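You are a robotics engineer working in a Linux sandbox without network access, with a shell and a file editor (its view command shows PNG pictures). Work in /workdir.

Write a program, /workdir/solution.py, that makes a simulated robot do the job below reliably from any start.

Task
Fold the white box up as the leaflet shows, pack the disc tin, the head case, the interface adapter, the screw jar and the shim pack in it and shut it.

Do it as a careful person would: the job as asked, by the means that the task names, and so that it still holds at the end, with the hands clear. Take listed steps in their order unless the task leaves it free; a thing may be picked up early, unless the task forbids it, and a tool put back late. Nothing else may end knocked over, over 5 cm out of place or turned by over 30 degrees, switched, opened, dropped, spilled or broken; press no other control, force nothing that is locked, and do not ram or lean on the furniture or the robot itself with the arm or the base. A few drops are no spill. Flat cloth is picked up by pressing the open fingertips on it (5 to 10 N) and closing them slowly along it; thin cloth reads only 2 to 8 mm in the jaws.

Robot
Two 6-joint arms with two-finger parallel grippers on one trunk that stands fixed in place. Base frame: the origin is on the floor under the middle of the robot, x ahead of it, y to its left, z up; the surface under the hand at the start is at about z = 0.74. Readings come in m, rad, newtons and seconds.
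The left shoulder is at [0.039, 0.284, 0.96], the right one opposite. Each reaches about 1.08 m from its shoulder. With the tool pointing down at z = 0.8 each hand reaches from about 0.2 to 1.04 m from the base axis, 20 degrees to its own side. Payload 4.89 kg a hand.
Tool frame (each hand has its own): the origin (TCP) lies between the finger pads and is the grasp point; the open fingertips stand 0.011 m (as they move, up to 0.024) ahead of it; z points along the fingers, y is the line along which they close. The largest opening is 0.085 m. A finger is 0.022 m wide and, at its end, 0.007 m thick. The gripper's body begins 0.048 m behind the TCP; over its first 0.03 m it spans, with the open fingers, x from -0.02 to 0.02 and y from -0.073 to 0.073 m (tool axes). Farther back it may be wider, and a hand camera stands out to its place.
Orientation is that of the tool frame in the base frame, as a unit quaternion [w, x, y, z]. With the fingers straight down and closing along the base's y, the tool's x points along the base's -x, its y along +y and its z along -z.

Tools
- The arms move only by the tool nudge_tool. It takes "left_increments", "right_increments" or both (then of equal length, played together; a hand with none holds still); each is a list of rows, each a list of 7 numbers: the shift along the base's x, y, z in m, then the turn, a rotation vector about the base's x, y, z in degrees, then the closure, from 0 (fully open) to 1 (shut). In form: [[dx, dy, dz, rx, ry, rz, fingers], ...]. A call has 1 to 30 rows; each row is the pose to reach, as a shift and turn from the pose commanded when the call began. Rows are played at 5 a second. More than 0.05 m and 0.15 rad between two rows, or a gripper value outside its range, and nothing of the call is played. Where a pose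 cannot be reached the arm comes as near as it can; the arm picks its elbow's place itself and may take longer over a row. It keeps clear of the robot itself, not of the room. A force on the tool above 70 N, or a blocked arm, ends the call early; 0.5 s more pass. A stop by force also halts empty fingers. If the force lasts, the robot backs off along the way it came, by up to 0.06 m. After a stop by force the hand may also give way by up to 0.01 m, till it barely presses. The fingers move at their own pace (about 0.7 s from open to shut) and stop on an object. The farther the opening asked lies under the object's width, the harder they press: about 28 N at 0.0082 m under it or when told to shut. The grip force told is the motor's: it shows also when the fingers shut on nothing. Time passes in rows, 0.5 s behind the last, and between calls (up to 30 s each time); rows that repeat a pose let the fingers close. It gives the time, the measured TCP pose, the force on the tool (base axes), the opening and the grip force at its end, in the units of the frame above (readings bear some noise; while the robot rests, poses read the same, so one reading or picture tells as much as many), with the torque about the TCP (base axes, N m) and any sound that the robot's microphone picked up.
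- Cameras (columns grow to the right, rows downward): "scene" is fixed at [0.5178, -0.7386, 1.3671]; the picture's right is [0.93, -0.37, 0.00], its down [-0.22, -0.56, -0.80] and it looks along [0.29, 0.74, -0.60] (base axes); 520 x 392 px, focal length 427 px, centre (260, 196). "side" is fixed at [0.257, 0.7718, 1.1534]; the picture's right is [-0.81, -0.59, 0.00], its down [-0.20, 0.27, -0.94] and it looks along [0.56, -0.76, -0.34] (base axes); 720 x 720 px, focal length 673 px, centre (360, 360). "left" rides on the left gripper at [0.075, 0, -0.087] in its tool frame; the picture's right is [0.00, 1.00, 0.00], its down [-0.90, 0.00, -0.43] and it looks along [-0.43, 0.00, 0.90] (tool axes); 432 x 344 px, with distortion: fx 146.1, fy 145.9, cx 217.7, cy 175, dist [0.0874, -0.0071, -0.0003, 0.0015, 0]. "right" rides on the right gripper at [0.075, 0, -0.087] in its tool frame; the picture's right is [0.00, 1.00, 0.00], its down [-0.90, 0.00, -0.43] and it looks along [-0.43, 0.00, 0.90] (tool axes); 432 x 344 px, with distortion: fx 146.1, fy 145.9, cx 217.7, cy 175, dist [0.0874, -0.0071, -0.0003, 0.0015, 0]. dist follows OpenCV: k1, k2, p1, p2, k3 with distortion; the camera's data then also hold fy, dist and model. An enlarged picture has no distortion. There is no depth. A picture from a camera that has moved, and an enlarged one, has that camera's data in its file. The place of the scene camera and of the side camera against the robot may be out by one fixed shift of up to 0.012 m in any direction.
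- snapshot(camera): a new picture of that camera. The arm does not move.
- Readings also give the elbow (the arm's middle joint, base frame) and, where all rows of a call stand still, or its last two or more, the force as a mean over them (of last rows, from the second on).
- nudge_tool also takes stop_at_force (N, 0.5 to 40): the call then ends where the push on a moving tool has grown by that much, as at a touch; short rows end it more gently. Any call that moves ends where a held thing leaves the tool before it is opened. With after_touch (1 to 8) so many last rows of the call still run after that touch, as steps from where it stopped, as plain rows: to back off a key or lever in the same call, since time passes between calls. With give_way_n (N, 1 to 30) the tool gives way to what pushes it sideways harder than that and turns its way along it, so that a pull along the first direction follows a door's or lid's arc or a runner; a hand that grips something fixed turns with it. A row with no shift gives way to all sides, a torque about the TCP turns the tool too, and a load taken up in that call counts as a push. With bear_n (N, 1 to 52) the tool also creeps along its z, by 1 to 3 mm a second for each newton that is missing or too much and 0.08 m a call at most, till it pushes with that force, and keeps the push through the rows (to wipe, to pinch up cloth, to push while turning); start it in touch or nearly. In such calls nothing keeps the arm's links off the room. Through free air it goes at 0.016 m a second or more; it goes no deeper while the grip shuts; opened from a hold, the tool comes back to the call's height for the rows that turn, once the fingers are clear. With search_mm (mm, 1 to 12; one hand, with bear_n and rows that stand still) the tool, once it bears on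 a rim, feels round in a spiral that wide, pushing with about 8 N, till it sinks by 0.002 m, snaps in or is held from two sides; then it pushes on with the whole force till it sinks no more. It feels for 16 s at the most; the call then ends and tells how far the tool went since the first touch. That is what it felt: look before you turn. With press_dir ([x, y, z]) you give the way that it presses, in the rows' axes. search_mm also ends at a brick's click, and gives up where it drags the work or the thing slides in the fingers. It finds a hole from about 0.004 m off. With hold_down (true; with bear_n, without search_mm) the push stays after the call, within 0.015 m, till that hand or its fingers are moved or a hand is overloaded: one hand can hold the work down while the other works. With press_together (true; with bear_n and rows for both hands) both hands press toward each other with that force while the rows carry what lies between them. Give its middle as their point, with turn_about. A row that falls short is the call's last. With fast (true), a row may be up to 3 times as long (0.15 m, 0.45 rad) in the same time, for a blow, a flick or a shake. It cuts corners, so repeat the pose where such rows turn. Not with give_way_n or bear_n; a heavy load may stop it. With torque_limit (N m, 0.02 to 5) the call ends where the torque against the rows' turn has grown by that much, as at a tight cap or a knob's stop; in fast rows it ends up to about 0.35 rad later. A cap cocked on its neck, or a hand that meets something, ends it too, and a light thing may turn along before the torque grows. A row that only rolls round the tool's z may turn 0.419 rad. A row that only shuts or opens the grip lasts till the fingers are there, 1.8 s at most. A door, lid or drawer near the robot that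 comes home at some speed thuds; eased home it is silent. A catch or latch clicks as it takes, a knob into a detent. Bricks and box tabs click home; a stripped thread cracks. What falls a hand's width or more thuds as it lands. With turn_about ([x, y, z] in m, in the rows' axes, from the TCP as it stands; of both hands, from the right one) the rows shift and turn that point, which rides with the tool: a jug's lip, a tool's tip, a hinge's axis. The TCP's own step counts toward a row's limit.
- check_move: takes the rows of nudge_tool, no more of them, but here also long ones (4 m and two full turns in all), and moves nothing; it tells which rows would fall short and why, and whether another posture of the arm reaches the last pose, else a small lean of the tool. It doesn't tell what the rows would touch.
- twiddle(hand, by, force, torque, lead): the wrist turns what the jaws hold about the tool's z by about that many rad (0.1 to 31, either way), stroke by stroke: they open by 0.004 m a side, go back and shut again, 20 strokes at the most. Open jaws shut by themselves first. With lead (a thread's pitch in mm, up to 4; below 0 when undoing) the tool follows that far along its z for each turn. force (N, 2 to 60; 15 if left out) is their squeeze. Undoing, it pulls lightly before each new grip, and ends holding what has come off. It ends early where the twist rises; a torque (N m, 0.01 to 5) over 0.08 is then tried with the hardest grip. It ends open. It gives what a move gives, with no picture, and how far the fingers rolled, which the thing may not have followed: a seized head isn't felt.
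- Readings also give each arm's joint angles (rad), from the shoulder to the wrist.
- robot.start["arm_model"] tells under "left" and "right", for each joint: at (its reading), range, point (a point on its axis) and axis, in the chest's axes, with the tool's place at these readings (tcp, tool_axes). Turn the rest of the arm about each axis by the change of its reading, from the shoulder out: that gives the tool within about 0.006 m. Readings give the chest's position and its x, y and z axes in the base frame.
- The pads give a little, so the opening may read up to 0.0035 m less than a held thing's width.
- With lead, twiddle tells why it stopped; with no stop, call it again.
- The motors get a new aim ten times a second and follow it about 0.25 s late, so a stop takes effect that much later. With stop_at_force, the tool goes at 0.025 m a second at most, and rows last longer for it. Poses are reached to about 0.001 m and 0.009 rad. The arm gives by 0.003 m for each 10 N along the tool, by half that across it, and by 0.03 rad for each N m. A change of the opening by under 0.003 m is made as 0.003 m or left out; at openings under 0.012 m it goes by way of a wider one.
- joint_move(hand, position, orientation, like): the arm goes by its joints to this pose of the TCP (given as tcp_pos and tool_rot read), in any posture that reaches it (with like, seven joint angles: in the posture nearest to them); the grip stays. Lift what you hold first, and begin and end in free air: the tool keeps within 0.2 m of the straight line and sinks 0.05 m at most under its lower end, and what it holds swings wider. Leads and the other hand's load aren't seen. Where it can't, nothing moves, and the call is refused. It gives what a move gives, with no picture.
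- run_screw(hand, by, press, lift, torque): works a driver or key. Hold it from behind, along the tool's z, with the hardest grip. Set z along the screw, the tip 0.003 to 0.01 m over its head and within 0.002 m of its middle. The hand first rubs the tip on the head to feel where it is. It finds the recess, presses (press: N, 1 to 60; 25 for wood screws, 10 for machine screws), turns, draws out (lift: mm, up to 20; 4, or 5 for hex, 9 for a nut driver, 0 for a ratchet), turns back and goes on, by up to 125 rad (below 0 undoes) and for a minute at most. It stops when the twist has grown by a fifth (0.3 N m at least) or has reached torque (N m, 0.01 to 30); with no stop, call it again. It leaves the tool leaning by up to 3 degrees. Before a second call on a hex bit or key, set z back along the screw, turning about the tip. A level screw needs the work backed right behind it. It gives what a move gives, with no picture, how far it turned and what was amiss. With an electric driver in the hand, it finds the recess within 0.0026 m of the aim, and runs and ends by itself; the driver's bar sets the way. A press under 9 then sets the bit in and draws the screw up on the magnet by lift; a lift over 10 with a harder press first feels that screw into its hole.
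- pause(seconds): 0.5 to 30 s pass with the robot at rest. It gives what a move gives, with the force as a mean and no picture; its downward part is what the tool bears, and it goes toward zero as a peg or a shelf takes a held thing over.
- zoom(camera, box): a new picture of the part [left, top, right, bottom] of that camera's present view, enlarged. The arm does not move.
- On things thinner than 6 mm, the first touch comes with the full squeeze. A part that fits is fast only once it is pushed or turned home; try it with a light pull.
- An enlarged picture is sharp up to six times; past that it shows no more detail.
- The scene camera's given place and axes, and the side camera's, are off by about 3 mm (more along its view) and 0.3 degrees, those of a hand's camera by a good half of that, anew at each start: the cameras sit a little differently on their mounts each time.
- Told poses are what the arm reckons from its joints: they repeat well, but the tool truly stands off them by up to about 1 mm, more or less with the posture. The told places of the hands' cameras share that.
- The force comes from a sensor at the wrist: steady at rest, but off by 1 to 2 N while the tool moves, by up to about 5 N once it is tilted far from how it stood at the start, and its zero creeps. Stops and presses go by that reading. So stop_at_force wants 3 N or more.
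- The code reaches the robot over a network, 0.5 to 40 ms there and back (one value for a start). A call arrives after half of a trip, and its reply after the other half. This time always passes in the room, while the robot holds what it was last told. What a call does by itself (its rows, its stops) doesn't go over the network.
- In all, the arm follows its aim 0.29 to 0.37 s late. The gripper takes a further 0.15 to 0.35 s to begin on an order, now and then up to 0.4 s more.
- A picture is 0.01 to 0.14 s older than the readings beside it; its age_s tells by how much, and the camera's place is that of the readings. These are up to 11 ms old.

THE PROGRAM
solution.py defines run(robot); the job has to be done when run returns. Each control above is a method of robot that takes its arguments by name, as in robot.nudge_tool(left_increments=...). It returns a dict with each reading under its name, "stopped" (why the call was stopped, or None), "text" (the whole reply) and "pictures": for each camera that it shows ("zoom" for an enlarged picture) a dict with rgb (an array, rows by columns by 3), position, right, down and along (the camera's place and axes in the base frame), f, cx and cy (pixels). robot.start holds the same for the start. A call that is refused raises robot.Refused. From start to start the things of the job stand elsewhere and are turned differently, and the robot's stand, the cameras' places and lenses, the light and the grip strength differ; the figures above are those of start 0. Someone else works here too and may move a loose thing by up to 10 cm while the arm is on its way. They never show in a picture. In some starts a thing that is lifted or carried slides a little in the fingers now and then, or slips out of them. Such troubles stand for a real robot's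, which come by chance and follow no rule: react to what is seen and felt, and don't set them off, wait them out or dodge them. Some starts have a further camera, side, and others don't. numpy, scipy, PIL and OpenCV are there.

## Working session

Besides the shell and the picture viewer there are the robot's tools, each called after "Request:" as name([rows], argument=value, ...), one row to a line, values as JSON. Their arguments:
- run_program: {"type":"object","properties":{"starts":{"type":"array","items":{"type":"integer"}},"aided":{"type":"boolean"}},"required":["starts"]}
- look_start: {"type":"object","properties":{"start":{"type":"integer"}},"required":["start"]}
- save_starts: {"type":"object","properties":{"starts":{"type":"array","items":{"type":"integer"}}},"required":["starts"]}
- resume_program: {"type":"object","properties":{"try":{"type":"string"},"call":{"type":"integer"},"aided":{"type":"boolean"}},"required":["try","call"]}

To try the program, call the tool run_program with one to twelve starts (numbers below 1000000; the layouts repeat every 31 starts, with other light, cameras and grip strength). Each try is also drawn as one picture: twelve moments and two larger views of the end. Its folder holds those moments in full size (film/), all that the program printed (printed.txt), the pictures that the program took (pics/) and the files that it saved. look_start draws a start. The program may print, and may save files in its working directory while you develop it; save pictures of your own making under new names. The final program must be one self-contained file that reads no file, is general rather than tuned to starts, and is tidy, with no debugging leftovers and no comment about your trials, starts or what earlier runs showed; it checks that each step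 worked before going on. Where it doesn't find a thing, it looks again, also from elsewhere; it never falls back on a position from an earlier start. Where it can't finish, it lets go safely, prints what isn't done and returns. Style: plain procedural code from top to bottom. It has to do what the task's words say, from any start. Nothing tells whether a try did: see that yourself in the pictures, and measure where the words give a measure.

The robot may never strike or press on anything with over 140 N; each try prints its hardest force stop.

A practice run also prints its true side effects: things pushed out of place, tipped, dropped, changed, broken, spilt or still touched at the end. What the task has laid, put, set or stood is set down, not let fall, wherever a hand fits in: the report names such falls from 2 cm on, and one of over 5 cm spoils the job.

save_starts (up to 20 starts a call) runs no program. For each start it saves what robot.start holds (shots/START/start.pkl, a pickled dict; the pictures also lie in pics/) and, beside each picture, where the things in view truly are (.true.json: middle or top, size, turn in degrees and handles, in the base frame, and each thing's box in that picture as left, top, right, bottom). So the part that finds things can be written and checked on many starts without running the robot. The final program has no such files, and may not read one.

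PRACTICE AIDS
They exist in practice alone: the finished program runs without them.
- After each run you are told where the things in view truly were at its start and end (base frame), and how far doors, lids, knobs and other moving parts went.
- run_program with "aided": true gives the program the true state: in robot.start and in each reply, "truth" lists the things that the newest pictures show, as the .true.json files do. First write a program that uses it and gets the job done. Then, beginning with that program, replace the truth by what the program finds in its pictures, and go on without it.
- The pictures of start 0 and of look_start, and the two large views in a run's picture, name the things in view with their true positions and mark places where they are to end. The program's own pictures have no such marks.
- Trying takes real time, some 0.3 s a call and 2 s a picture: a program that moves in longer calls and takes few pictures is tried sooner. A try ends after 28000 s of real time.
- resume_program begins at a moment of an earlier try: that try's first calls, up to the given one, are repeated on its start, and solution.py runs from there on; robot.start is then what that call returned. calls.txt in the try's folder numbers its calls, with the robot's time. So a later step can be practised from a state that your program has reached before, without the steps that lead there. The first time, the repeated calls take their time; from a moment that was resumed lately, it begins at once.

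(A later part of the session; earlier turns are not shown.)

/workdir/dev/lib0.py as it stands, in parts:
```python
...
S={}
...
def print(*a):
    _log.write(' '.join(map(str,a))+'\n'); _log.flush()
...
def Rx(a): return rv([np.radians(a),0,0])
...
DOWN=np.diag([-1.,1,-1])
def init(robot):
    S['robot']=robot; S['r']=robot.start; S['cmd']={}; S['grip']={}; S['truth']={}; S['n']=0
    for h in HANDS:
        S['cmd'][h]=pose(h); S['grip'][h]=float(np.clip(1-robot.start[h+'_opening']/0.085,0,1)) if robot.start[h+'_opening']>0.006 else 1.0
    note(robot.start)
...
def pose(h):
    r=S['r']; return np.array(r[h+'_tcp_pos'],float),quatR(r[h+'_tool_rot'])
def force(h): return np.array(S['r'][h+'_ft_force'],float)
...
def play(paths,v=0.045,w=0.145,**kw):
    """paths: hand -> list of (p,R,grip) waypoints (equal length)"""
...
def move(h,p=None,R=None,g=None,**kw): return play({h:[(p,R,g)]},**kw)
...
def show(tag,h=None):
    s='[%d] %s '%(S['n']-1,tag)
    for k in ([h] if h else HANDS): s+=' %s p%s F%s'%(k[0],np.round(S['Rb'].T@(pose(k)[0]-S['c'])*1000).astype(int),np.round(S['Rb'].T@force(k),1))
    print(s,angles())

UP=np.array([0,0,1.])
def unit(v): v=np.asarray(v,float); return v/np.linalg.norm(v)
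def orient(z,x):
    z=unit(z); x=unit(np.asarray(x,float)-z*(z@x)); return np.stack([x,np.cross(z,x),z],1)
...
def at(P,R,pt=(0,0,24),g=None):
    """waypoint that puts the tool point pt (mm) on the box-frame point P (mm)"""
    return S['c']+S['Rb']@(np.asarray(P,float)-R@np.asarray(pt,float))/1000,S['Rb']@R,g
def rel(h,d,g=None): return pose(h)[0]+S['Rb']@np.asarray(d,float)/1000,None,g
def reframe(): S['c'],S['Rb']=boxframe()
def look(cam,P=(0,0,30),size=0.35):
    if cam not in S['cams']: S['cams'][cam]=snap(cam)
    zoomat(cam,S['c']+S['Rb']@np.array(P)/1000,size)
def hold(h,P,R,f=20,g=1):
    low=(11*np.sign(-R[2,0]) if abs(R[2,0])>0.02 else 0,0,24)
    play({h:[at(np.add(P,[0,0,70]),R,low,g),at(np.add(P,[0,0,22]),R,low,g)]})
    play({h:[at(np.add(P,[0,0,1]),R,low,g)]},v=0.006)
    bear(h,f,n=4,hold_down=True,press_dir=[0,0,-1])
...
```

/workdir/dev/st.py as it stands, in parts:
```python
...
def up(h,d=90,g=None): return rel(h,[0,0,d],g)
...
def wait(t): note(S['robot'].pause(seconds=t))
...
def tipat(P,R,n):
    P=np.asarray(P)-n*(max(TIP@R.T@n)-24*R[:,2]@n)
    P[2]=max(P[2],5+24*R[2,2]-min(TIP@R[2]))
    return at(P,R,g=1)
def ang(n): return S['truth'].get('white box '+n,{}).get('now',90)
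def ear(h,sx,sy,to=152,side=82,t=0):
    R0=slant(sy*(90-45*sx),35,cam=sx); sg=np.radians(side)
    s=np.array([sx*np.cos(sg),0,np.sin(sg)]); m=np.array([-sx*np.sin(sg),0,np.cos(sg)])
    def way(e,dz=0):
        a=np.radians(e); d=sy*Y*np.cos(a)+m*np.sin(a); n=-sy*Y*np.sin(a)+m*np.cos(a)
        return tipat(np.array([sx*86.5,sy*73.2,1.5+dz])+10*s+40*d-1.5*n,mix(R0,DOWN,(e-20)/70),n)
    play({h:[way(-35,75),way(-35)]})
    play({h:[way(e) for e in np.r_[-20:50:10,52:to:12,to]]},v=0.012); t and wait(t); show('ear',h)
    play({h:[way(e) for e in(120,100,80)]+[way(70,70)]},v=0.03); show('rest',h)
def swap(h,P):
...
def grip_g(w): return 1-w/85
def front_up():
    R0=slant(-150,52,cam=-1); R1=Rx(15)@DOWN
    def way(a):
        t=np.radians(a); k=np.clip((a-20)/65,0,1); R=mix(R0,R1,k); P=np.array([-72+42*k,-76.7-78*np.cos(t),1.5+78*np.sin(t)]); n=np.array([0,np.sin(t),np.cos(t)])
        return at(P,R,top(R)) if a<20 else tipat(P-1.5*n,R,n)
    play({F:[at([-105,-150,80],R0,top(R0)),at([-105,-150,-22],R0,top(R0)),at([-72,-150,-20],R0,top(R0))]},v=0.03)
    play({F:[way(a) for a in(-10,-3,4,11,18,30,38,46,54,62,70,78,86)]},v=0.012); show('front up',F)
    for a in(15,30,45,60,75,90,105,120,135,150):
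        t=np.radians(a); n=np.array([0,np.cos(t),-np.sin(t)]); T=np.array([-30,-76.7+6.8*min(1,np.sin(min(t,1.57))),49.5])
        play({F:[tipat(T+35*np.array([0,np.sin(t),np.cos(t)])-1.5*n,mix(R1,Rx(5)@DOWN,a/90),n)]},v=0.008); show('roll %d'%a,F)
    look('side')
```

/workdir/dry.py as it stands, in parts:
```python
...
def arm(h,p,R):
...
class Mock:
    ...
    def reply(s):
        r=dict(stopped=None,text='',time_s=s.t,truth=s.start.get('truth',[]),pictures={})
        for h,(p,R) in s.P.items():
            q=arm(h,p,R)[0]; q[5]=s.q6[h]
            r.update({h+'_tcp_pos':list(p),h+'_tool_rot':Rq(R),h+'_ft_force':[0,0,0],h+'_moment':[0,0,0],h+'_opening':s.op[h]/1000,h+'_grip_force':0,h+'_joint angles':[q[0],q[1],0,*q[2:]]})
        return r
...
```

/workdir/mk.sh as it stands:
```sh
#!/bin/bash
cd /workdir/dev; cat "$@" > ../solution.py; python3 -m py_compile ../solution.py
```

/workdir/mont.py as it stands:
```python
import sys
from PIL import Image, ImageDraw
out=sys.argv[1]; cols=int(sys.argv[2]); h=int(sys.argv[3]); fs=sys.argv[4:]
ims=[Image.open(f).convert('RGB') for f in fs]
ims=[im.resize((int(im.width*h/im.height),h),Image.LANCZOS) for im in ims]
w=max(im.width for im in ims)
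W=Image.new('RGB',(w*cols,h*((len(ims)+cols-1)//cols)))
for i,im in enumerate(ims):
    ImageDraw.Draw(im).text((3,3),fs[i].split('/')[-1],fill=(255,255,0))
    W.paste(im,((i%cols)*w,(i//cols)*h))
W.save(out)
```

```bash
cd /workdir; cat runs/019_start1/log.txt; python3 mont.py m.png 3 450 runs/019_start1/pics/*_zoom.png; tail -1 runs/019_start1/calls.txt
```

```text
[2] seesaw  l p[162  46  68] F[ 0.6 -2.8  3.6] r p[-105    2   15] F[ 1.3 -1.   2.3] ([0.635, -0.006, 0.76], 0.0, 18) 
[4] released  l p[138  46  27] F[ 0.6 -1.7  3.3] r p[-105    2   46] F[ 0.9 -1.   0.9] ([0.636, -0.006, 0.751], 1.0, 10) 
[7] held  l p[138  46  27] F[ 2.4 -1.8  3.1] r p[ 11 -38  28] F[-1.8 -0.5 23.3] ([0.635, -0.006, 0.741], 1.0, 0) RiSi 32
[9] far side  l p[80 46 37] F[ 6.6 -1.3  6.1] ([0.635, -0.006, 0.741], 2.0, 0) RiBaEa -7, RiFrEa -7, RiSi 138
[10] rest  l p[148  45 105] F[-0.3 -2.1  3.7] ([0.635, -0.006, 0.741], 2.0, 0) RiSi 82
[13] near side  l p[-81  42  37] F[-6.1 -0.7  4.5] ([0.637, -0.006, 0.741], 1.0, 0) LeBaEa -7, LeFrEa -7, LeSi 138, RiSi 82
[14] rest  l p[-151   42  106] F[-0.1 -2.   0.5] ([0.637, -0.006, 0.741], 1.0, 0) LeSi 82, RiSi 82
[16] ear  l p[-55  46  40] F[0.5 0.1 0.9] ([0.637, -0.006, 0.741], 1.0, 0) LeBaEa 149, LeSi 80, RiSi 82
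[17] rest  l p[-59 105 110] F[-0.2 -0.6 -0.3] ([0.637, -0.006, 0.741], 1.0, 0) LeBaEa 75, LeSi 79, RiSi 82
[19] ear  l p[55 46 40] F[-0.1  0.5  0.8] ([0.637, -0.006, 0.741], 1.0, 0) LeBaEa 75?, LeSi 79, RiBaEa 146, RiSi 81
[20] rest  l p[ 60 105 110] F[-0.4 -0.7  0.9] ([0.637, -0.006, 0.741], 1.0, 0) LeBaEa 75?, LeSi 79, RiBaEa 74, RiSi 79
[24] swapped  l p[21 46 29] F[-7.5  1.2 24.6] r p[ 13 -38  96] F[ 1.2 -0.   0.5] ([0.637, -0.006, 0.741], 1.0, 0) LeBaEa 75, LeSi 79, RiBaEa 74, RiSi 79
[27] ear  r p[ 55 -45  40] F[-0.  -0.5  0.1] ([0.637, -0.006, 0.741], 1.0, 0) LeBaEa 75, LeSi 78, RiBaEa 74, RiFrEa 147, RiSi 79
[28] rest  r p[  60 -106  109] F[0.7 0.7 0.7] ([0.637, -0.006, 0.741], 1.0, 0) LeBaEa 75, LeSi 78, RiBaEa 74, RiFrEa 83, RiSi 78
[31] ear  r p[-54 -46  39] F[ 0.2 -0.6  0.8] ([0.637, -0.006, 0.741], 1.0, 0) LeBaEa 75, LeFrEa 147, LeSi 81, RiBaEa 74, RiFrEa 83, RiSi 78
[32] rest  r p[ -60 -106  110] F[ 1.9 -0.1 -0.8] ([0.637, -0.006, 0.741], 1.0, 0) LeBaEa 75, LeFrEa 84, LeSi 79, RiBaEa 74, RiFrEa 83, RiSi 78
[36] front up  r p[ -29 -102  101] F[ 1.5 -1.9  2. ] ([0.647, -0.009, 0.741], 8.0, 0) FrWa 87, InWa 4, LeBaEa 75, LeFrEa 89, LeSi 79, RiBaEa 74, RiFrEa 89, RiSi 78, WaTo 4
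[37] roll 15  r p[-31 -82 108] F[ 1.2 -3.7  0.6] ([0.647, -0.009, 0.741], 8.0, 0) FrWa 93, InWa 9, LeBaEa 75, LeFrEa 106, LeSi 78, RiBaEa 74, RiFrEa 105, RiSi 78, WaTo 11
[38] roll 30  r p[-31 -67 108] F[ 1.1 -4.5  0.8] ([0.647, -0.009, 0.741], 8.0, 0) FrWa 95, InWa 13, LeBaEa 75, LeFrEa 120, LeSi 78, RiBaEa 74, RiFrEa 118, RiSi 77, WaTo 19
[39] roll 45  r p[-29 -54 101] F[ 0.2 -3.7  2.3] ([0.647, -0.009, 0.741], 8.0, 0) FrWa 96, InWa 13, LeBaEa 75, LeFrEa 120, LeSi 76, RiBaEa 74, RiFrEa 122, RiSi 77, WaTo 35
[40] roll 60  r p[-30 -45  95] F[ 1.5 -3.3  2.4] ([0.647, -0.009, 0.741], 8.0, 0) FrWa 96, InWa 13, LeBaEa 75, LeFrEa 120, LeSi 76, RiBaEa 74, RiFrEa 123, RiSi 77, WaTo 47
[41] roll 75  r p[-30 -41  87] F[-0.1 -5.9  9.5] ([0.647, -0.009, 0.741], 8.0, 0) FrWa 96, InWa 16, LeBaEa 75, LeFrEa 121, LeSi 76, RiBaEa 74, RiFrEa 126, RiSi 76, WaTo 53
[42] roll 90  r p[-30 -39  83] F[ -7.9 -14.5  27.1] ([0.647, -0.009, 0.741], 8.0, 0) FrWa 96, InWa 35, LeBaEa 75, LeFrEa 122, LeSi 77, RiBaEa 74, RiFrEa 126, RiSi 76, WaTo 41
[43] roll 105  r p[-30 -39  81] F[-14.3 -21.3  55.9] ([0.647, -0.009, 0.741], 8.0, 0) FrWa 96, InWa 43, LeBaEa 75, LeFrEa 122, LeSi 78, RiBaEa 74, RiFrEa 126, RiSi 77, WaTo 37
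  # 44 ['stops so far: 1, the hardest at 83 N', 'stopped in row 3 (right hand): the force on the tool passed its limit at 83 N (the readings are from after the stop); the commanded pose is now the measured one']
[44] roll 120  r p[-28 -38  83] F[0.5 0.1 9.4] ([0.647, -0.009, 0.741], 8.0, 0) FrWa 95, InWa 38, LeBaEa 75, LeFrEa 120, LeSi 78, RiBaEa 74, RiFrEa 121, RiSi 78, WaTo 42
  # 45 ['stops so far: 1, the hardest at 83 N']
[45] roll 135  r p[-28 -39  79] F[-6.1  1.3 59.8] ([0.647, -0.009, 0.741], 8.0, 0) FrWa 95, InWa 54, LeBaEa 75, LeFrEa 120, LeSi 79, RiBaEa 74, RiFrEa 121, RiSi 79, WaTo 31
  # 46 ['stops so far: 2, the hardest at 83 N', 'stopped in row 3 (right hand): the force on the tool passed its limit at 82 N (the readings are from after the stop); the commanded pose is now the measured one']
[46] roll 150  r p[-27 -39  80] F[-0.5 -1.2  6.6] ([0.647, -0.009, 0.741], 8.0, 0) FrWa 94, InWa 47, LeBaEa 75, LeFrEa 120, LeSi 80, RiBaEa 74, RiFrEa 120, RiSi 80, WaTo 39
  # 49 ['stops so far: 2, the hardest at 83 N']
[49] end  l p[24 46 29] F[-1.6  0.3  4.5] r p[-27 -39 146] F[ 1.  -0.3 -0.5] ([0.647, -0.009, 0.741], 8.0, 0) FrWa 54, InWa 25, LeBaEa 75, LeFrEa 84, LeSi 80, RiBaEa 74, RiFrEa 83, RiSi 80, WaTo 24
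69 166.6 s zoom
```

View /workdir/m.png

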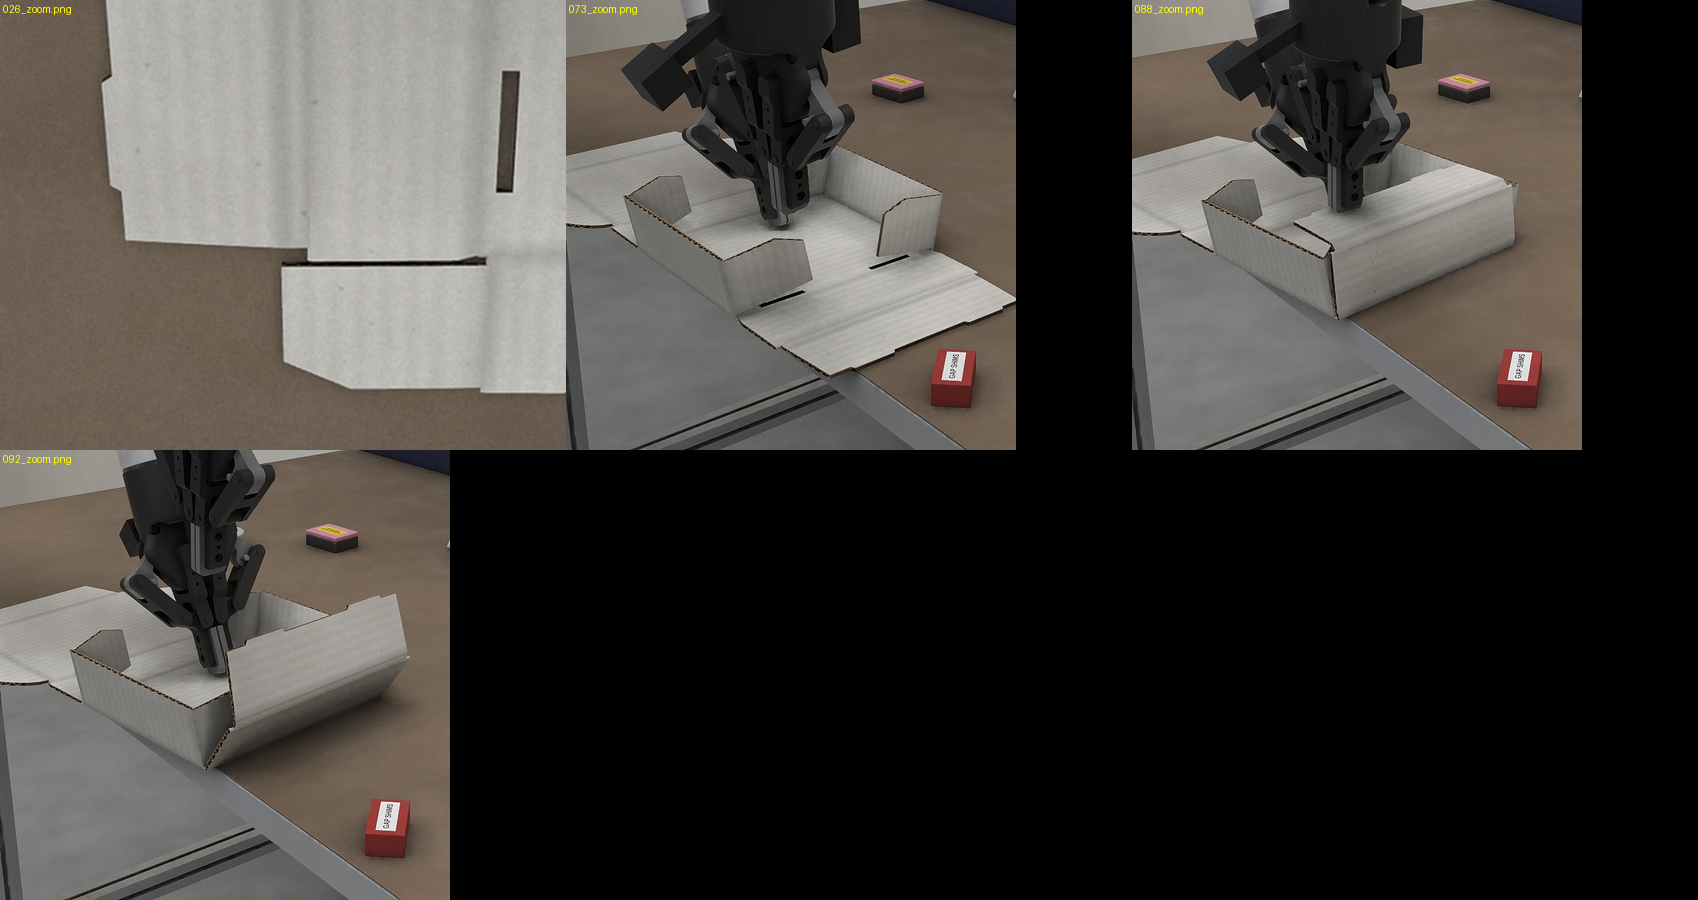

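```bash
cd /workdir
cat > dev/e17.py <<'EOF'
def run(robot):
    init(robot); S['cams']={}; reframe(); show('start',F)
    R=Rx(5)@DOWN
    move(F,*rel(F,[0,3,-7])[:1],v=0.004); show('down',F)
    for i in range(5):
        play({F:[rel(F,[0,-4,0])]},v=0.001,bear_n=8,press_dir=[0,0,-1]); show('back',F)
        if ang('left side')>88: break
    look('side')
    for a in(95,105,120,135,150):
        t=np.radians(a); n=np.array([0,np.cos(t),-np.sin(t)]); T=np.array([-38,-70,49.5])
        r=play({F:[tipat(T+30*np.array([0,np.sin(t),np.cos(t)])-1.5*n,R,n)]},v=0.004,stop_at_force=25); show('roll %d'%a,F)
        if r['stopped']: break
    look('side'); wait(5)
    play({F:[up(F,70)]}); show('end'); look('side')
EOF
./mk.sh lib0.py st.py e17.py
```

```text
(no output)
```

Request:
resume_program(try="019_start1", call=59, aided=true)

```text
start 1: the program ran to its end; ended at 171 s after 13 calls; force stops 0; side effects: kit box is still touched; picture: runs/020_start1/film.png
truly, at the start (base frame, m): white box middle [0.762, -0.059, 0.741], turned -4.0 degrees; disc tin middle [0.851, 0.344, 0.748], turned -104.0 degrees; white box inside top [0.762, -0.057, 0.743], turned -4.0 degrees; head case middle [0.949, 0.269, 0.749], turned 97.0 degrees; interface adapter middle [0.648, -0.348, 0.748], turned -95.0 degrees; screw jar middle [0.916, -0.324, 0.75], turned 75.0 degrees; shim pack middle [0.614, -0.242, 0.748], turned 46.0 degrees; white box inner wall middle [0.752, -0.214, 0.741], turned to 0.0 degrees (shut 90.0, open 0.0); white box wall top middle [0.754, -0.187, 0.741], turned to -0.0 degrees (shut 90.0, open 0.0); white box front wall middle [0.755, -0.16, 0.741], turned to -0.0 degrees (shut 90.0, open 0.0); white box left front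 ear middle [0.645, -0.154, 0.741], turned to -0.0 degrees (shut 90.0, open 0.0); white box right front ear middle [0.866, -0.169, 0.741], turned to -0.0 degrees (shut 90.0, open 0.0); white box left lid wing middle [0.676, 0.146, 0.741], turned to 0.0 degrees (shut 90.0, open 0.0); white box left back ear middle [0.659, 0.048, 0.741], turned to 0.0 degrees (shut 90.0, open 0.0); white box left side middle [0.652, -0.052, 0.741], turned to 0.0 degrees (shut 90.0, open 0.0); white box lid middle [0.775, 0.137, 0.741], turned to 0.0 degrees (shut 90.0, open 0.0)
truly, at the end (base frame, m): white box middle [0.647, -0.009, 0.741], turned 8.0 degrees; disc tin middle [0.851, 0.344, 0.748], turned -104.0 degrees; white box inside top [0.647, -0.007, 0.743], turned 8.0 degrees; head case middle [0.949, 0.269, 0.749], turned 97.0 degrees; interface adapter middle [0.648, -0.348, 0.748], turned -95.0 degrees; screw jar middle [0.916, -0.324, 0.75], turned 75.0 degrees; shim pack middle [0.614, -0.242, 0.748], turned 46.0 degrees; white box right back ear middle [0.702, 0.08, 0.77], turned to 73.5 degrees (shut 90.0, open 0.0); white box back wall middle [0.633, 0.091, 0.742], turned to 0.3 degrees (shut 90.0, open 0.0); white box right side middle [0.738, 0.003, 0.765], turned to 77.8 degrees (shut 90.0, open 0.0); white box left back ear middle [0.57, 0.062, 0.77], turned to 74.8 degrees (shut 90.0, open 0.0); white box inner wall middle [0.661, -0.114, 0.811], turned to 1.4 degrees (shut 90.0, open 0.0); white box left side middle [0.556, -0.021, 0.765], turned to 77.5 degrees (shut 90.0, open 0.0); white box left front ear middle [0.594, -0.093, 0.771], turned to 83.7 degrees (shut 90.0, open 0.0); white box wall top middle [0.661, -0.113, 0.784], turned to 32.8 degrees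 (shut 90.0, open 0.0); white box right front ear middle [0.72, -0.077, 0.771], turned to 83.4 degrees (shut 90.0, open 0.0)
truly, parts that move: white box inner wall turns from 90 (shut) to 0 (open) degrees: 0 at the start, -0.1 to 14 on the way, 1.4 at the end; white box wall top turns from 90 (shut) to 0 (open) degrees: -0 at the start, -0.1 to 59 on the way, 32.8 at the end; white box front wall turns from 90 (shut) to 0 (open) degrees: -0 at the start, -0 to 96.2 on the way, 94.8 at the end; white box left front ear turns from 90 (shut) to 0 (open) degrees: -0 at the start, -6.7 to 147.4 on the way, 83.7 at the end; white box right front ear turns from 90 (shut) to 0 (open) degrees: -0 at the start, -7.2 to 146.7 on the way, 83.4 at the end; white box left lid wing turns from 90 (shut) to 0 (open) degrees: 0 at the start, 0 to 0 on the way, 0 at the end; white box left back ear turns from 90 (shut) to 0 (open) degrees: 0 at the start, -6.6 to 148.8 on the way, 74.8 at the end; white box left side turns from 90 (shut) to 0 (open) degrees: 0 at the start, 0 to 137.7 on the way, 77.5 at the end
```

```bash
cd /workdir; cat runs/020_start1/log.txt | cut -c1-230; python3 mont.py m.png 3 400 $(ls runs/020_start1/pics/*_zoom.png | tail -3); tail -1 runs/020_start1/calls.txt
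```

```text
[0] start  r p[-45 -37  94] F[ 1.1 -3.5  2.4] ([0.647, -0.009, 0.741], 8.0, 0) FrWa 96, InWa 13, LeBaEa 75, LeFrEa 120, LeSi 76, RiBaEa 74, RiSi 77, WaTo 47
[1] down  r p[-45 -34  89] F[ 1.  -3.3  5.8] ([0.647, -0.009, 0.741], 8.0, 0) FrWa 96, InWa 14, LeBaEa 75, LeFrEa 120, LeSi 76, RiBaEa 74, RiSi 76, WaTo 52
[2] back  r p[-45 -37  87] F[0.1 0.3 6.9] ([0.647, -0.009, 0.741], 8.0, 0) FrWa 96, InWa 14, LeBaEa 75, LeFrEa 120, LeSi 76, RiBaEa 74, RiSi 76, WaTo 54
[3] back  r p[-45 -40  86] F[1.  0.9 5.8] ([0.647, -0.009, 0.741], 8.0, 0) FrWa 95, InWa 14, LeBaEa 75, LeFrEa 120, LeSi 76, RiBaEa 74, RiSi 77, WaTo 55
[4] back  r p[-45 -45  85] F[0.7 0.5 5.2] ([0.647, -0.009, 0.741], 8.0, 0) FrWa 95, InWa 12, LeBaEa 75, LeFrEa 120, LeSi 77, RiBaEa 74, RiSi 77, WaTo 56
[5] back  r p[-45 -49  84] F[0.4 0.5 5.1] ([0.647, -0.009, 0.741], 8.0, 0) FrWa 95, InWa 12, LeBaEa 75, LeFrEa 120, LeSi 77, RiBaEa 74, RiSi 77, WaTo 57
[6] back  r p[-44 -53  83] F[0.6 1.1 7.2] ([0.647, -0.009, 0.741], 8.0, 0) FrWa 95, InWa 11, LeBaEa 75, LeFrEa 120, LeSi 77, RiBaEa 74, RiSi 77, WaTo 58
[9] roll 95  r p[-40 -49  84] F[ 3.  -0.5  5. ] ([0.647, -0.009, 0.741], 8.0, 0) FrWa 95, InWa 10, LeBaEa 75, LeFrEa 119, LeSi 78, RiBaEa 74, RiSi 78, WaTo 59
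[12] end  l p[18 47 28] F[ 2.  -1.9 25.7] r p[-41 -49 151] F[ 0.7 -0.2 -0.1] ([0.647, -0.009, 0.741], 8.0, 0) FrWa 95?, LeBaEa 75, LeFrEa 84, LeSi 78, RiBaEa 74, RiFrEa 83, RiSi 78, WaTo 33
72 170.8 s zoom
```

View /workdir/m.png

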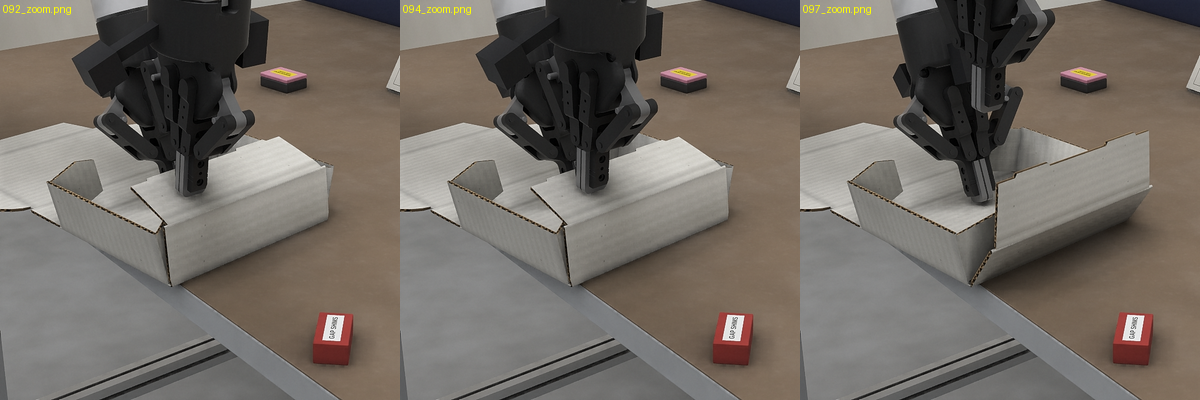

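```bash
cd /workdir; python3 - <<'EOF'
s=open('dev/st.py').read()
s=s[:s.index("def front_up():")]
s+='''def tipz(w): return 24-57+np.sqrt(57**2-max(w/2-6,0)**2)
def ey(a): a=np.radians(a); return np.array([0,-np.cos(a),np.sin(a)])
def prebend():
    def way(a,f,x=-64,g=None):
        P=np.array([x,-76.7,1.5])+48*ey(a)+6.8*ey(a+f-min(13,f/2))+28*ey(a+f)
        return at(P,orient(X,-ey(a+f)),g=g)
    def via(pts,n=4): return [way(*(np.array(p)+(np.array(q)-p)*t)) for p,q in zip(pts,pts[1:]) for t in np.linspace(0,1,n+1)[1:]]
    p,R,g=way(0,0,-110,0.6)
    play({F:[(p+[-0.02,0,0.09],R,g),(p,R,g),way(0,0)]})
    play({F:[way(0,0,g=1)]*3}); show('gripped %.1f'%(S['r'][F+'_opening']*1000),F)
    play({F:via([(0,0),(90,0)],12)},v=0.012); show('wall up',F)
    play({F:via([(90,0),(94,35)],5)},v=0.012); show('bent',F)
    play({F:via([(94,35),(70,52),(45,78)])},v=0.012); show('back',F)
    play({F:via([(45,78),(20,112),(8,140)])},v=0.012); wait(5); show('creased %.1f'%(S['r'][F+'_opening']*1000),F); look('side')
    play({F:via([(8,140),(30,88)],6)},v=0.012)
    play({F:[way(30,88,g=0.65)]*3+[way(30,88,-120)]}); show('let go',F)
def close_wall():
    def way(P,t,w): return at([0,*P],Rx(t)@DOWN,(0,-w/2,tipz(w)),grip_g(w))
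    play({F:[(pose(F)[0]+[0,0,0.08],None,0),way((-150,60),40,85),way((-135,14),35,85)]}); show('behind',F)
    P=[way((-76.7,1.5)+30*ey(a)[1:]-2*ey(a+90)[1:],40,85) for a in(30,42,54,64,72,80,87)]
    play({F:P},v=0.008); show('wall up',F); look('side')
    for w,t,z in((66,40,28),(54,40,27),(47,37,25),(41,27,24),(32,9,19),(21,0,17),(14,0,17)):
        play({F:[way((-79,z),t,w)]*2},v=0.006); show('close %d %.1f %s'%(w,S['r'][F+'_opening']*1000,S['r'][F+'_grip_force']),F)
        if np.linalg.norm(force(F))>35: break
    play({F:[at([0,-73.3,17],DOWN,g=1)]*4}); show('pinch %.1f %s'%(S['r'][F+'_opening']*1000,S['r'][F+'_grip_force']),F)
'''
s=s.replace("play({h:[way(e) for e in(120,100,80)]+[way(70,70)]}","play({h:[way(e) for e in(125,100,75,55)]+[way(55,70)]}")
open('dev/st.py','w').write(s)
EOF
cat > dev/e18.py <<'EOF'
def run(robot):
    init(robot); S['cams']={}; reframe()
    prebend(); look('side'); reframe(); close_wall(); look('side')
    play({F:[up(F,0,0.65)]*3+[up(F,80)]}); show('end'); look('side')
EOF
cat > dev/e18m.py <<'EOF'
run0=run
def run(robot):
    init(robot); reframe(); hold(B,[20,48,3],RBH); move(F,*at([-60,-106,90],DOWN)); robot.start.update(robot.reply(),pictures=robot.start['pictures']); run0(robot)
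EOF
./mk.sh lib0.py st.py e18.py e18m.py;  python3 dry.py 0.6355 0 0; ./mk.sh lib0.py st.py e18.py; sed -n 50,54p runs/019_start1/calls.txt
```

```text
call 5 rows 20 {'r joint4': -15}
call 6 rows 3 {'r joint4': -10}
call 7 rows 12 {'r joint4': -10}
call 8 rows 5 {'r joint4': 4}
call 9 rows 8 {'r joint4': 1}
call 10 rows 8 {'r joint4': -1}
call 14 rows 6 {'r joint4': -1}
call 15 rows 5 {'r joint4': -6}
call 17 rows 18 {'r joint4': -4}
calls 30 time 47
50 141.2 s pause
51 142.9 s nudge_tool
52 142.9 s snapshot
53 143.0 s zoom
54 146.0 s nudge_tool
```

```bash
cd /workdir; cat > /tmp/t.py <<'EOF'
import sys; sys.path.insert(0,'/workdir'); import os; os.chdir('/tmp')
import builtins
exec(open('/workdir/dev/lib0.py').read()); exec(open('/workdir/dev/st.py').read()); print=builtins.print
import dry
S['Rb']=np.eye(3)
for yb in(-0.04,0,0.05,0.1):
  S['c']=np.array([0.637,yb,0.74])
  for psi in(-20,0,20,40):
    out=[]
    for a,f,dl in((0,0,0),(0,0,15),(0,0,25),(90,0,0),(8,140,0)):
        P=np.array([-64,-76.7,1.5])+48*ey(a)+6.8*ey(a+f-min(13,f/2))+28*ey(a+f)
        z=X*np.cos(np.radians(psi))-ey(a+f)*np.sin(np.radians(psi)); z=unit(z-UP*np.tan(np.radians(dl)))
        p,R,_=at(P,orient(z,-ey(a+f))); q,st,_=dry.arm('right',p,R)
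        if q[3]<-1.5: q[3]+=2*np.pi
        out.append('%4d/%4d/%4d'%(np.degrees(4.765-q[3]),np.degrees(q[4]),np.degrees(q[5])))
    print(yb,psi,out)
EOF
python3 /tmp/t.py
```

```text
-0.04 -20 ['  -1/ 140/  90', '  18/ 137/ 101', '  32/ 132/ 106', ' -19/ 117/ -10', ' -21/  87/ -59']
-0.04 0 [' -14/ 107/  90', '   0/ 106/  94', '  13/ 104/  97', '  -1/ 120/   0', '  -6/ 118/ -58']
-0.04 20 [' -21/  69/  90', '  -6/  70/  89', '   7/  72/  90', '  25/ 117/  10', '  20/ 142/ -45']
-0.04 40 [' -17/  33/  90', '   4/  37/  82', '  19/  44/  80', '  59/ 109/  17', '  67/ 155/ -12']
0 -20 ['   2/ 145/  90', '  25/ 141/ 104', '  39/ 136/ 110', ' -16/ 122/ -13', ' -17/  94/ -60']
0 0 ['  -9/ 114/  90', '   5/ 113/  96', '  19/ 110/ 100', '   3/ 125/   0', '  -1/ 123/ -58']
0 20 [' -17/  77/  90', '  -2/  78/  92', '  10/  79/  93', '  31/ 122/  13', '  26/ 146/ -43']
0 40 [' -16/  41/  90', '   3/  44/  86', '  18/  50/  86', '  64/ 113/  21', '  78/ 157/  -5']
0.05 -20 ['   9/ 150/  90', '  33/ 146/ 108', '  48/ 140/ 115', ' -11/ 126/ -15', ' -11/ 101/ -61']
0.05 0 ['  -3/ 121/  90', '  13/ 119/  98', '  26/ 116/ 103', '  10/ 131/   0', '   5/ 129/ -58']
0.05 20 [' -12/  86/  90', '   2/  87/  94', '  15/  87/  97', '  38/ 126/  15', '  34/ 150/ -40']
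0.05 40 [' -13/  51/  90', '   4/  53/  90', '  19/  57/  92', '  70/ 116/  25', '  92/ 158/   2']
0.1 -20 ['  15/ 154/  90', '  42/ 150/ 112', '  58/ 143/ 120', '  -5/ 130/ -18', '  -6/ 107/ -62']
0.1 0 ['   2/ 127/  90', '  20/ 125/ 101', '  33/ 121/ 106', '  16/ 135/   0', '  11/ 133/ -58']
0.1 20 ['  -6/  94/  90', '   8/  94/  96', '  21/  94/ 100', '  45/ 130/  18', '  43/ 153/ -37']
0.1 40 ['  -9/  59/  90', '   7/  61/  93', '  21/  64/  96', '  76/ 120/  28', ' 106/ 159/  11']
```

```bash
cd /workdir; python3 - <<'EOF'
s=open('dev/st.py').read()
a=s.index("def prebend():"); b=s.index("    play({F:via([(90,0),(94,35)]")
s=s[:a]+'''def prebend():
    def way(a,f,out=0,g=None):
        e=ey(a+f); n=ey(a+f+90); P=np.array([-65,-76.7,1.5])+48*ey(a)+6.8*ey(a+f-min(13,f/2))+26*e
        z=unit(X-0.36*e-n*0.47*max(0,1-(a+f)/85))
        return at(P-out*X,orient(z,-e),g=g)
    def via(pts,n=4): return [way(*(np.array(p)+(np.array(q)-p)*t)) for p,q in zip(pts,pts[1:]) for t in np.linspace(0,1,n+1)[1:]]
    p,R,g=way(0,0,40,0.68)
    play({F:[(p+[-0.02,0,0.09],R,g),(p,R,g),way(0,0)]}); show('fork',F)
    play({F:via([(0,0),(88,0)],12)},v=0.012); show('wall up',F)
    play({F:[way(88,0,g=1)]*3}); show('gripped %.1f'%(S['r'][F+'_opening']*1000),F)
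'''+s[b:].replace("via([(90,0),(94,35)]","via([(88,0),(94,35)]").replace("way(30,88,-120)","way(30,88,55)")
open('dev/st.py','w').write(s)
EOF
./mk.sh lib0.py st.py e18.py e18m.py;  python3 dry.py 0.6355 0 0; ./mk.sh lib0.py st.py e18.py
```

```text
call 5 rows 16 {'r joint4': 2}
calls 30 time 46
```

Request:
resume_program(try="019_start1", call=53, aided=true)

```text
start 1: the program ran to its end; ended at 192 s after 26 calls; force stops 0; side effects: kit box is still touched; picture: runs/021_start1/film.png
truly, at the start (base frame, m): white box middle [0.762, -0.059, 0.741], turned -4.0 degrees; disc tin middle [0.851, 0.344, 0.748], turned -104.0 degrees; white box inside top [0.762, -0.057, 0.743], turned -4.0 degrees; head case middle [0.949, 0.269, 0.749], turned 97.0 degrees; interface adapter middle [0.648, -0.348, 0.748], turned -95.0 degrees; screw jar middle [0.916, -0.324, 0.75], turned 75.0 degrees; shim pack middle [0.614, -0.242, 0.748], turned 46.0 degrees; white box inner wall middle [0.752, -0.214, 0.741], turned to 0.0 degrees (shut 90.0, open 0.0); white box wall top middle [0.754, -0.187, 0.741], turned to -0.0 degrees (shut 90.0, open 0.0); white box front wall middle [0.755, -0.16, 0.741], turned to -0.0 degrees (shut 90.0, open 0.0); white box left front ear middle [0.645, -0.154, 0.741], turned to -0.0 degrees (shut 90.0, open 0.0); white box right front ear middle [0.866, -0.169, 0.741], turned to -0.0 degrees (shut 90.0, open 0.0); white box left lid wing middle [0.676, 0.146, 0.741], turned to 0.0 degrees (shut 90.0, open 0.0); white box left back ear middle [0.659, 0.048, 0.741], turned to 0.0 degrees (shut 90.0, open 0.0); white box left side middle [0.652, -0.052, 0.741], turned to 0.0 degrees (shut 90.0, open 0.0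); white box lid middle [0.775, 0.137, 0.741], turned to 0.0 degrees (shut 90.0, open 0.0)
truly, at the end (base frame, m): white box middle [0.638, -0.006, 0.741], turned 1.0 degrees; disc tin middle [0.851, 0.344, 0.748], turned -104.0 degrees; white box inside top [0.638, -0.004, 0.743], turned 1.0 degrees; head case middle [0.949, 0.269, 0.749], turned 97.0 degrees; interface adapter middle [0.648, -0.348, 0.748], turned -95.0 degrees; screw jar middle [0.916, -0.324, 0.75], turned 75.0 degrees; shim pack middle [0.614, -0.242, 0.748], turned 46.0 degrees; white box right back ear middle [0.7, 0.076, 0.769], turned to 73.6 degrees (shut 90.0, open 0.0); white box inner wall middle [0.64, -0.111, 0.8], turned to 8.8 degrees (shut 90.0, open 0.0); white box back wall middle [0.636, 0.095, 0.742], turned to 0.3 degrees (shut 90.0, open 0.0); white box right side middle [0.728, -0.004, 0.765], turned to 82.3 degrees (shut 90.0, open 0.0); white box wall top middle [0.64, -0.12, 0.774], turned to 63.4 degrees (shut 90.0, open 0.0); white box left back ear middle [0.573, 0.073, 0.769], turned to 74.9 degrees (shut 90.0, open 0.0); white box front wall middle [0.64, -0.102, 0.756], turned to 37.7 degrees (shut 90.0, open 0.0); white box left front ear middle [0.579, -0.084, 0.769], turned to 83.5 degrees (shut 90.0, open 0.0); white box right front ear middle [0.7, -0.081, 0.769], turned to 83.3 degrees (shut 90.0, open 0.0)
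truly, parts that move: white box inner wall turns from 90 (shut) to 0 (open) degrees: 0 at the start, -0.6 to 25.3 on the way, 8.8 at the end; white box wall top turns from 90 (shut) to 0 (open) degrees: -0 at the start, -0.1 to 131 on the way, 63.4 at the end; white box front wall turns from 90 (shut) to 0 (open) degrees: -0 at the start, -0 to 94.5 on the way, 37.7 at the end; white box left front ear turns from 90 (shut) to 0 (open) degrees: -0 at the start, -6.7 to 147.4 on the way, 83.5 at the end; white box right front ear turns from 90 (shut) to 0 (open) degrees: -0 at the start, -7.2 to 146.7 on the way, 83.3 at the end; white box left lid wing turns from 90 (shut) to 0 (open) degrees: 0 at the start, 0 to 0 on the way, 0 at the end; white box left back ear turns from 90 (shut) to 0 (open) degrees: 0 at the start, -6.6 to 148.8 on the way, 74.9 at the end; white box left side turns from 90 (shut) to 0 (open) degrees: 0 at the start, 0 to 137.7 on the way, 78.4 at the end
```

```bash
cd /workdir; cat runs/021_start1/log.txt | cut -c1-230; python3 mont.py m.png 3 400 $(ls runs/021_start1/pics/*_zoom.png | tail -5); tail -1 runs/021_start1/calls.txt
```

```text
[1] fork  r p[ -85 -165   12] F[ 2.1 -0.4  0. ] ([0.637, -0.006, 0.741], 1.0, 0) LeBaEa 75, LeFrEa 84, LeSi 79, RiBaEa 74, RiFrEa 83?, RiSi 78
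[2] wall up  r p[-88 -80  91] F[ 1.7 -1.6  0.1] ([0.637, -0.006, 0.741], 1.0, 0) FrWa 75, InWa 5, LeBaEa 75, LeFrEa 86, LeSi 79, RiBaEa 74, RiFrEa 83?, RiSi 78, WaTo 6
[3] gripped 3.3  r p[-88 -80  91] F[ 0.6 -2.7  2.4] ([0.637, -0.006, 0.741], 1.0, 0) FrWa 87, LeBaEa 75, LeFrEa 89, LeSi 79, RiBaEa 74, RiFrEa 83?, RiSi 78
[4] bent  r p[-88 -48  83] F[-4.1 -3.2  4.2] ([0.637, -0.006, 0.741], 1.0, 0) FrWa 94, InWa 14, LeBaEa 75, LeFrEa 114, LeSi 78, RiBaEa 74, RiFrEa 83?, RiSi 78, WaTo 20
[5] back  r p[-88 -89  71] F[-4.2 -1.2  5. ] ([0.638, -0.006, 0.741], 1.0, 0) FrWa 46, InWa 15, LeBaEa 75, LeFrEa 84, LeSi 78, RiBaEa 74, RiFrEa 83?, RiSi 78, WaTo 63
[7] creased 3.0  r p[-87 -90  29] F[-3.1  1.2  3.1] ([0.638, -0.006, 0.741], 1.0, 0) FrWa 6, InWa 11, LeBaEa 75, LeFrEa 88, LeSi 78, RiBaEa 74, RiFrEa 83?, RiSi 78, WaTo 131
[11] let go  r p[-142 -101   62] F[ 1.5 -0.6 -0.5] ([0.638, -0.006, 0.741], 1.0, 0) FrWa 29, InWa 3, LeBaEa 75, LeFrEa 84, LeSi 78, RiBaEa 74, RiFrEa 83, RiSi 78, WaTo 86?
[13] behind  r p[   0 -106   47] F[ 3.  -0.7  1.7] ([0.638, -0.006, 0.741], 1.0, 0) FrWa 29, InWa 3, LeBaEa 75, LeFrEa 84, LeSi 78?, RiBaEa 74, RiFrEa 83, RiSi 78, WaTo 76
[14] wall up  r p[  0 -56  67] F[ 0.8 -6.2  1.4] ([0.638, -0.006, 0.741], 1.0, 0) FrWa 80, InWa 2, LeBaEa 75, LeFrEa 94, LeSi 78?, RiBaEa 74, RiFrEa 95, RiSi 78, WaTo 68
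[16] close 66 67.3 1.9  r p[  1 -64  64] F[ 3.6 -5.7  3.4] ([0.638, -0.006, 0.741], 1.0, 0) FrWa 86, InWa 2, LeBaEa 75, LeFrEa 99, LeSi 78?, RiBaEa 74, RiFrEa 100, RiSi 78, WaTo 64
[17] close 54 60.3 12.9  r p[  1 -74  60] F[ 6.1 -9.9  3.7] ([0.638, -0.006, 0.741], 1.0, 0) FrWa 72, InWa 4, LeBaEa 75, LeFrEa 89, LeSi 78?, RiBaEa 74, RiFrEa 89, RiSi 80, WaTo 78
[18] close 47 58.5 22.3  r p[  0 -75  59] F[  4.1 -15.4   8.2] ([0.638, -0.006, 0.741], 1.0, 0) FrWa 69, InWa 5, LeBaEa 75, LeFrEa 89, LeSi 78?, RiBaEa 74, RiFrEa 90, RiSi 81, WaTo 83
[19] close 41 55.1 19.5  r p[  0 -70  54] F[  3.4 -13.6  10.6] ([0.638, -0.006, 0.741], 1.0, 0) FrWa 70, InWa 7, LeBaEa 75, LeFrEa 95, LeSi 78?, RiBaEa 74, RiFrEa 95, RiSi 87, WaTo 94
[20] close 32 53.3 19.1  r p[  0 -64  47] F[ 3.8 -7.3 13.3] ([0.638, -0.006, 0.741], 1.0, 0) FrWa 73, InWa 17, LeBaEa 75, LeFrEa 99, LeSi 78?, RiBaEa 74, RiFrEa 99, RiSi 90, WaTo 91
[21] close 21 53.3 20.4  r p[  0 -65  42] F[ 0.5  2.3 16.8] ([0.638, -0.006, 0.741], 1.0, 0) FrWa 73, InWa 20, LeBaEa 75, LeFrEa 99, LeSi 78?, RiBaEa 74, RiFrEa 99, RiSi 90, WaTo 90
[22] close 14 53.3 20.5  r p[  0 -66  41] F[ 3.1 18.3 16.7] ([0.638, -0.006, 0.741], 1.0, 0) FrWa 72, InWa 25, LeBaEa 75, LeFrEa 89, LeSi 78?, RiBaEa 74, RiFrEa 89, RiSi 90, WaTo 86
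[23] pinch 48.8 14.9  r p[ -1 -83  34] F[ 2.3 -4.5  4.9] ([0.638, -0.006, 0.741], 1.0, 0) FrWa 56, InWa 19, LeBaEa 75, LeFrEa 85, LeSi 78?, RiBaEa 74, RiFrEa 85, RiSi 85, WaTo 87
  # 25 ['stopped in row 5 (right hand): the held thing left the tool; the commanded pose is now the measured one']
[25] end  l p[20 46 29] F[-2.7  0.1 22.7] r p[ -3 -81 112] F[ 0.3 -0.   0.3] ([0.638, -0.006, 0.741], 1.0, 0) FrWa 38, InWa 9, LeBaEa 75, LeFrEa 84, LeSi 78?, RiBaEa 74, RiFrEa 83, RiSi 82, WaTo 63
79 191.9 s zoom
```

View /workdir/m.png

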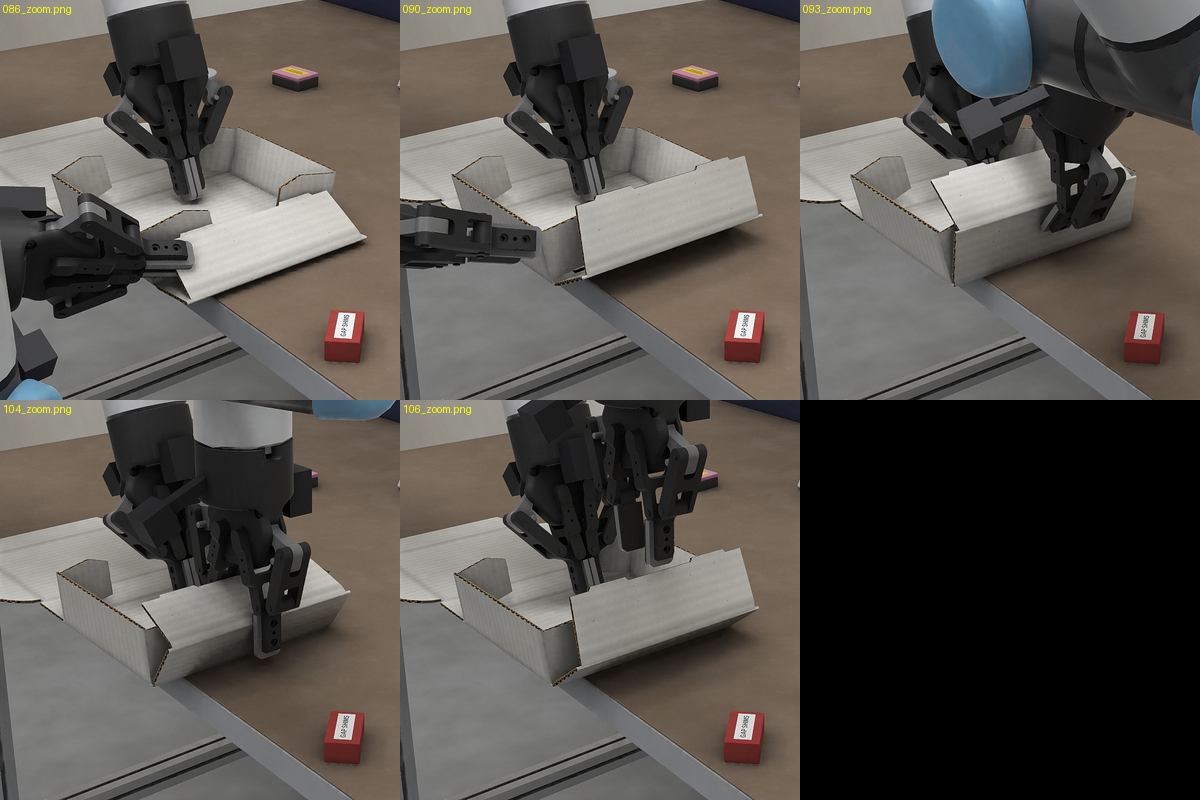

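```bash
cd /workdir
python3 - <<'EOF'
s=open('dev/st.py').read()
s=s[:s.index("def close_wall():")]
s+='''def close_wall(x=-30):
    def way(a,f,l=33,off=0):
        b=min(f-3,90); n=ey(a+f+90); P=np.array([x,-76.7,1.5])+48*ey(a)+6.8*ey(a+b)+l*ey(a+f)
        R=Rx(np.interp(a+f,[100,180,270],[20,5,-6]))@DOWN
        return tipat(P-(1.5+off)*n,R,n)
    p,R,g=way(29,78,22,14)
    play({F:[up(F,50,1),(p+[0,-0.02,0.06],R,1),(p,R,1)]}); show('behind',F)
    for pts in([(29,78,24),(38,82,26),(47,86,28),(56,90,30),(65,92,31)],[(73,93,32),(81,93,32)],[(87,94,32)],[(91,98,33)],[(92,112,33)],[(92,127,33)],[(91,142,33)],[(90,157,33)],[(90,170,33)],[(90,180,33)],[(90,183,33)]):
        r=play({F:[way(*p) for p in pts]},v=0.004); show('roll %s'%(pts[-1],),F)
        if np.linalg.norm(force(F))>40: break
'''
open('dev/st.py','w').write(s)
EOF
cat > dev/e18.py <<'EOF'
def run(robot):
    init(robot); S['cams']={}; reframe()
    close_wall(); look('side')
    play({F:[rel(F,[0,15,0]),rel(F,[0,15,70])]}); show('end'); look('side')
EOF
./mk.sh lib0.py st.py e18.py e18m.py;  python3 dry.py 0.6355 0 0; ./mk.sh lib0.py st.py e18.py
```

```text
calls 20 time 25
```

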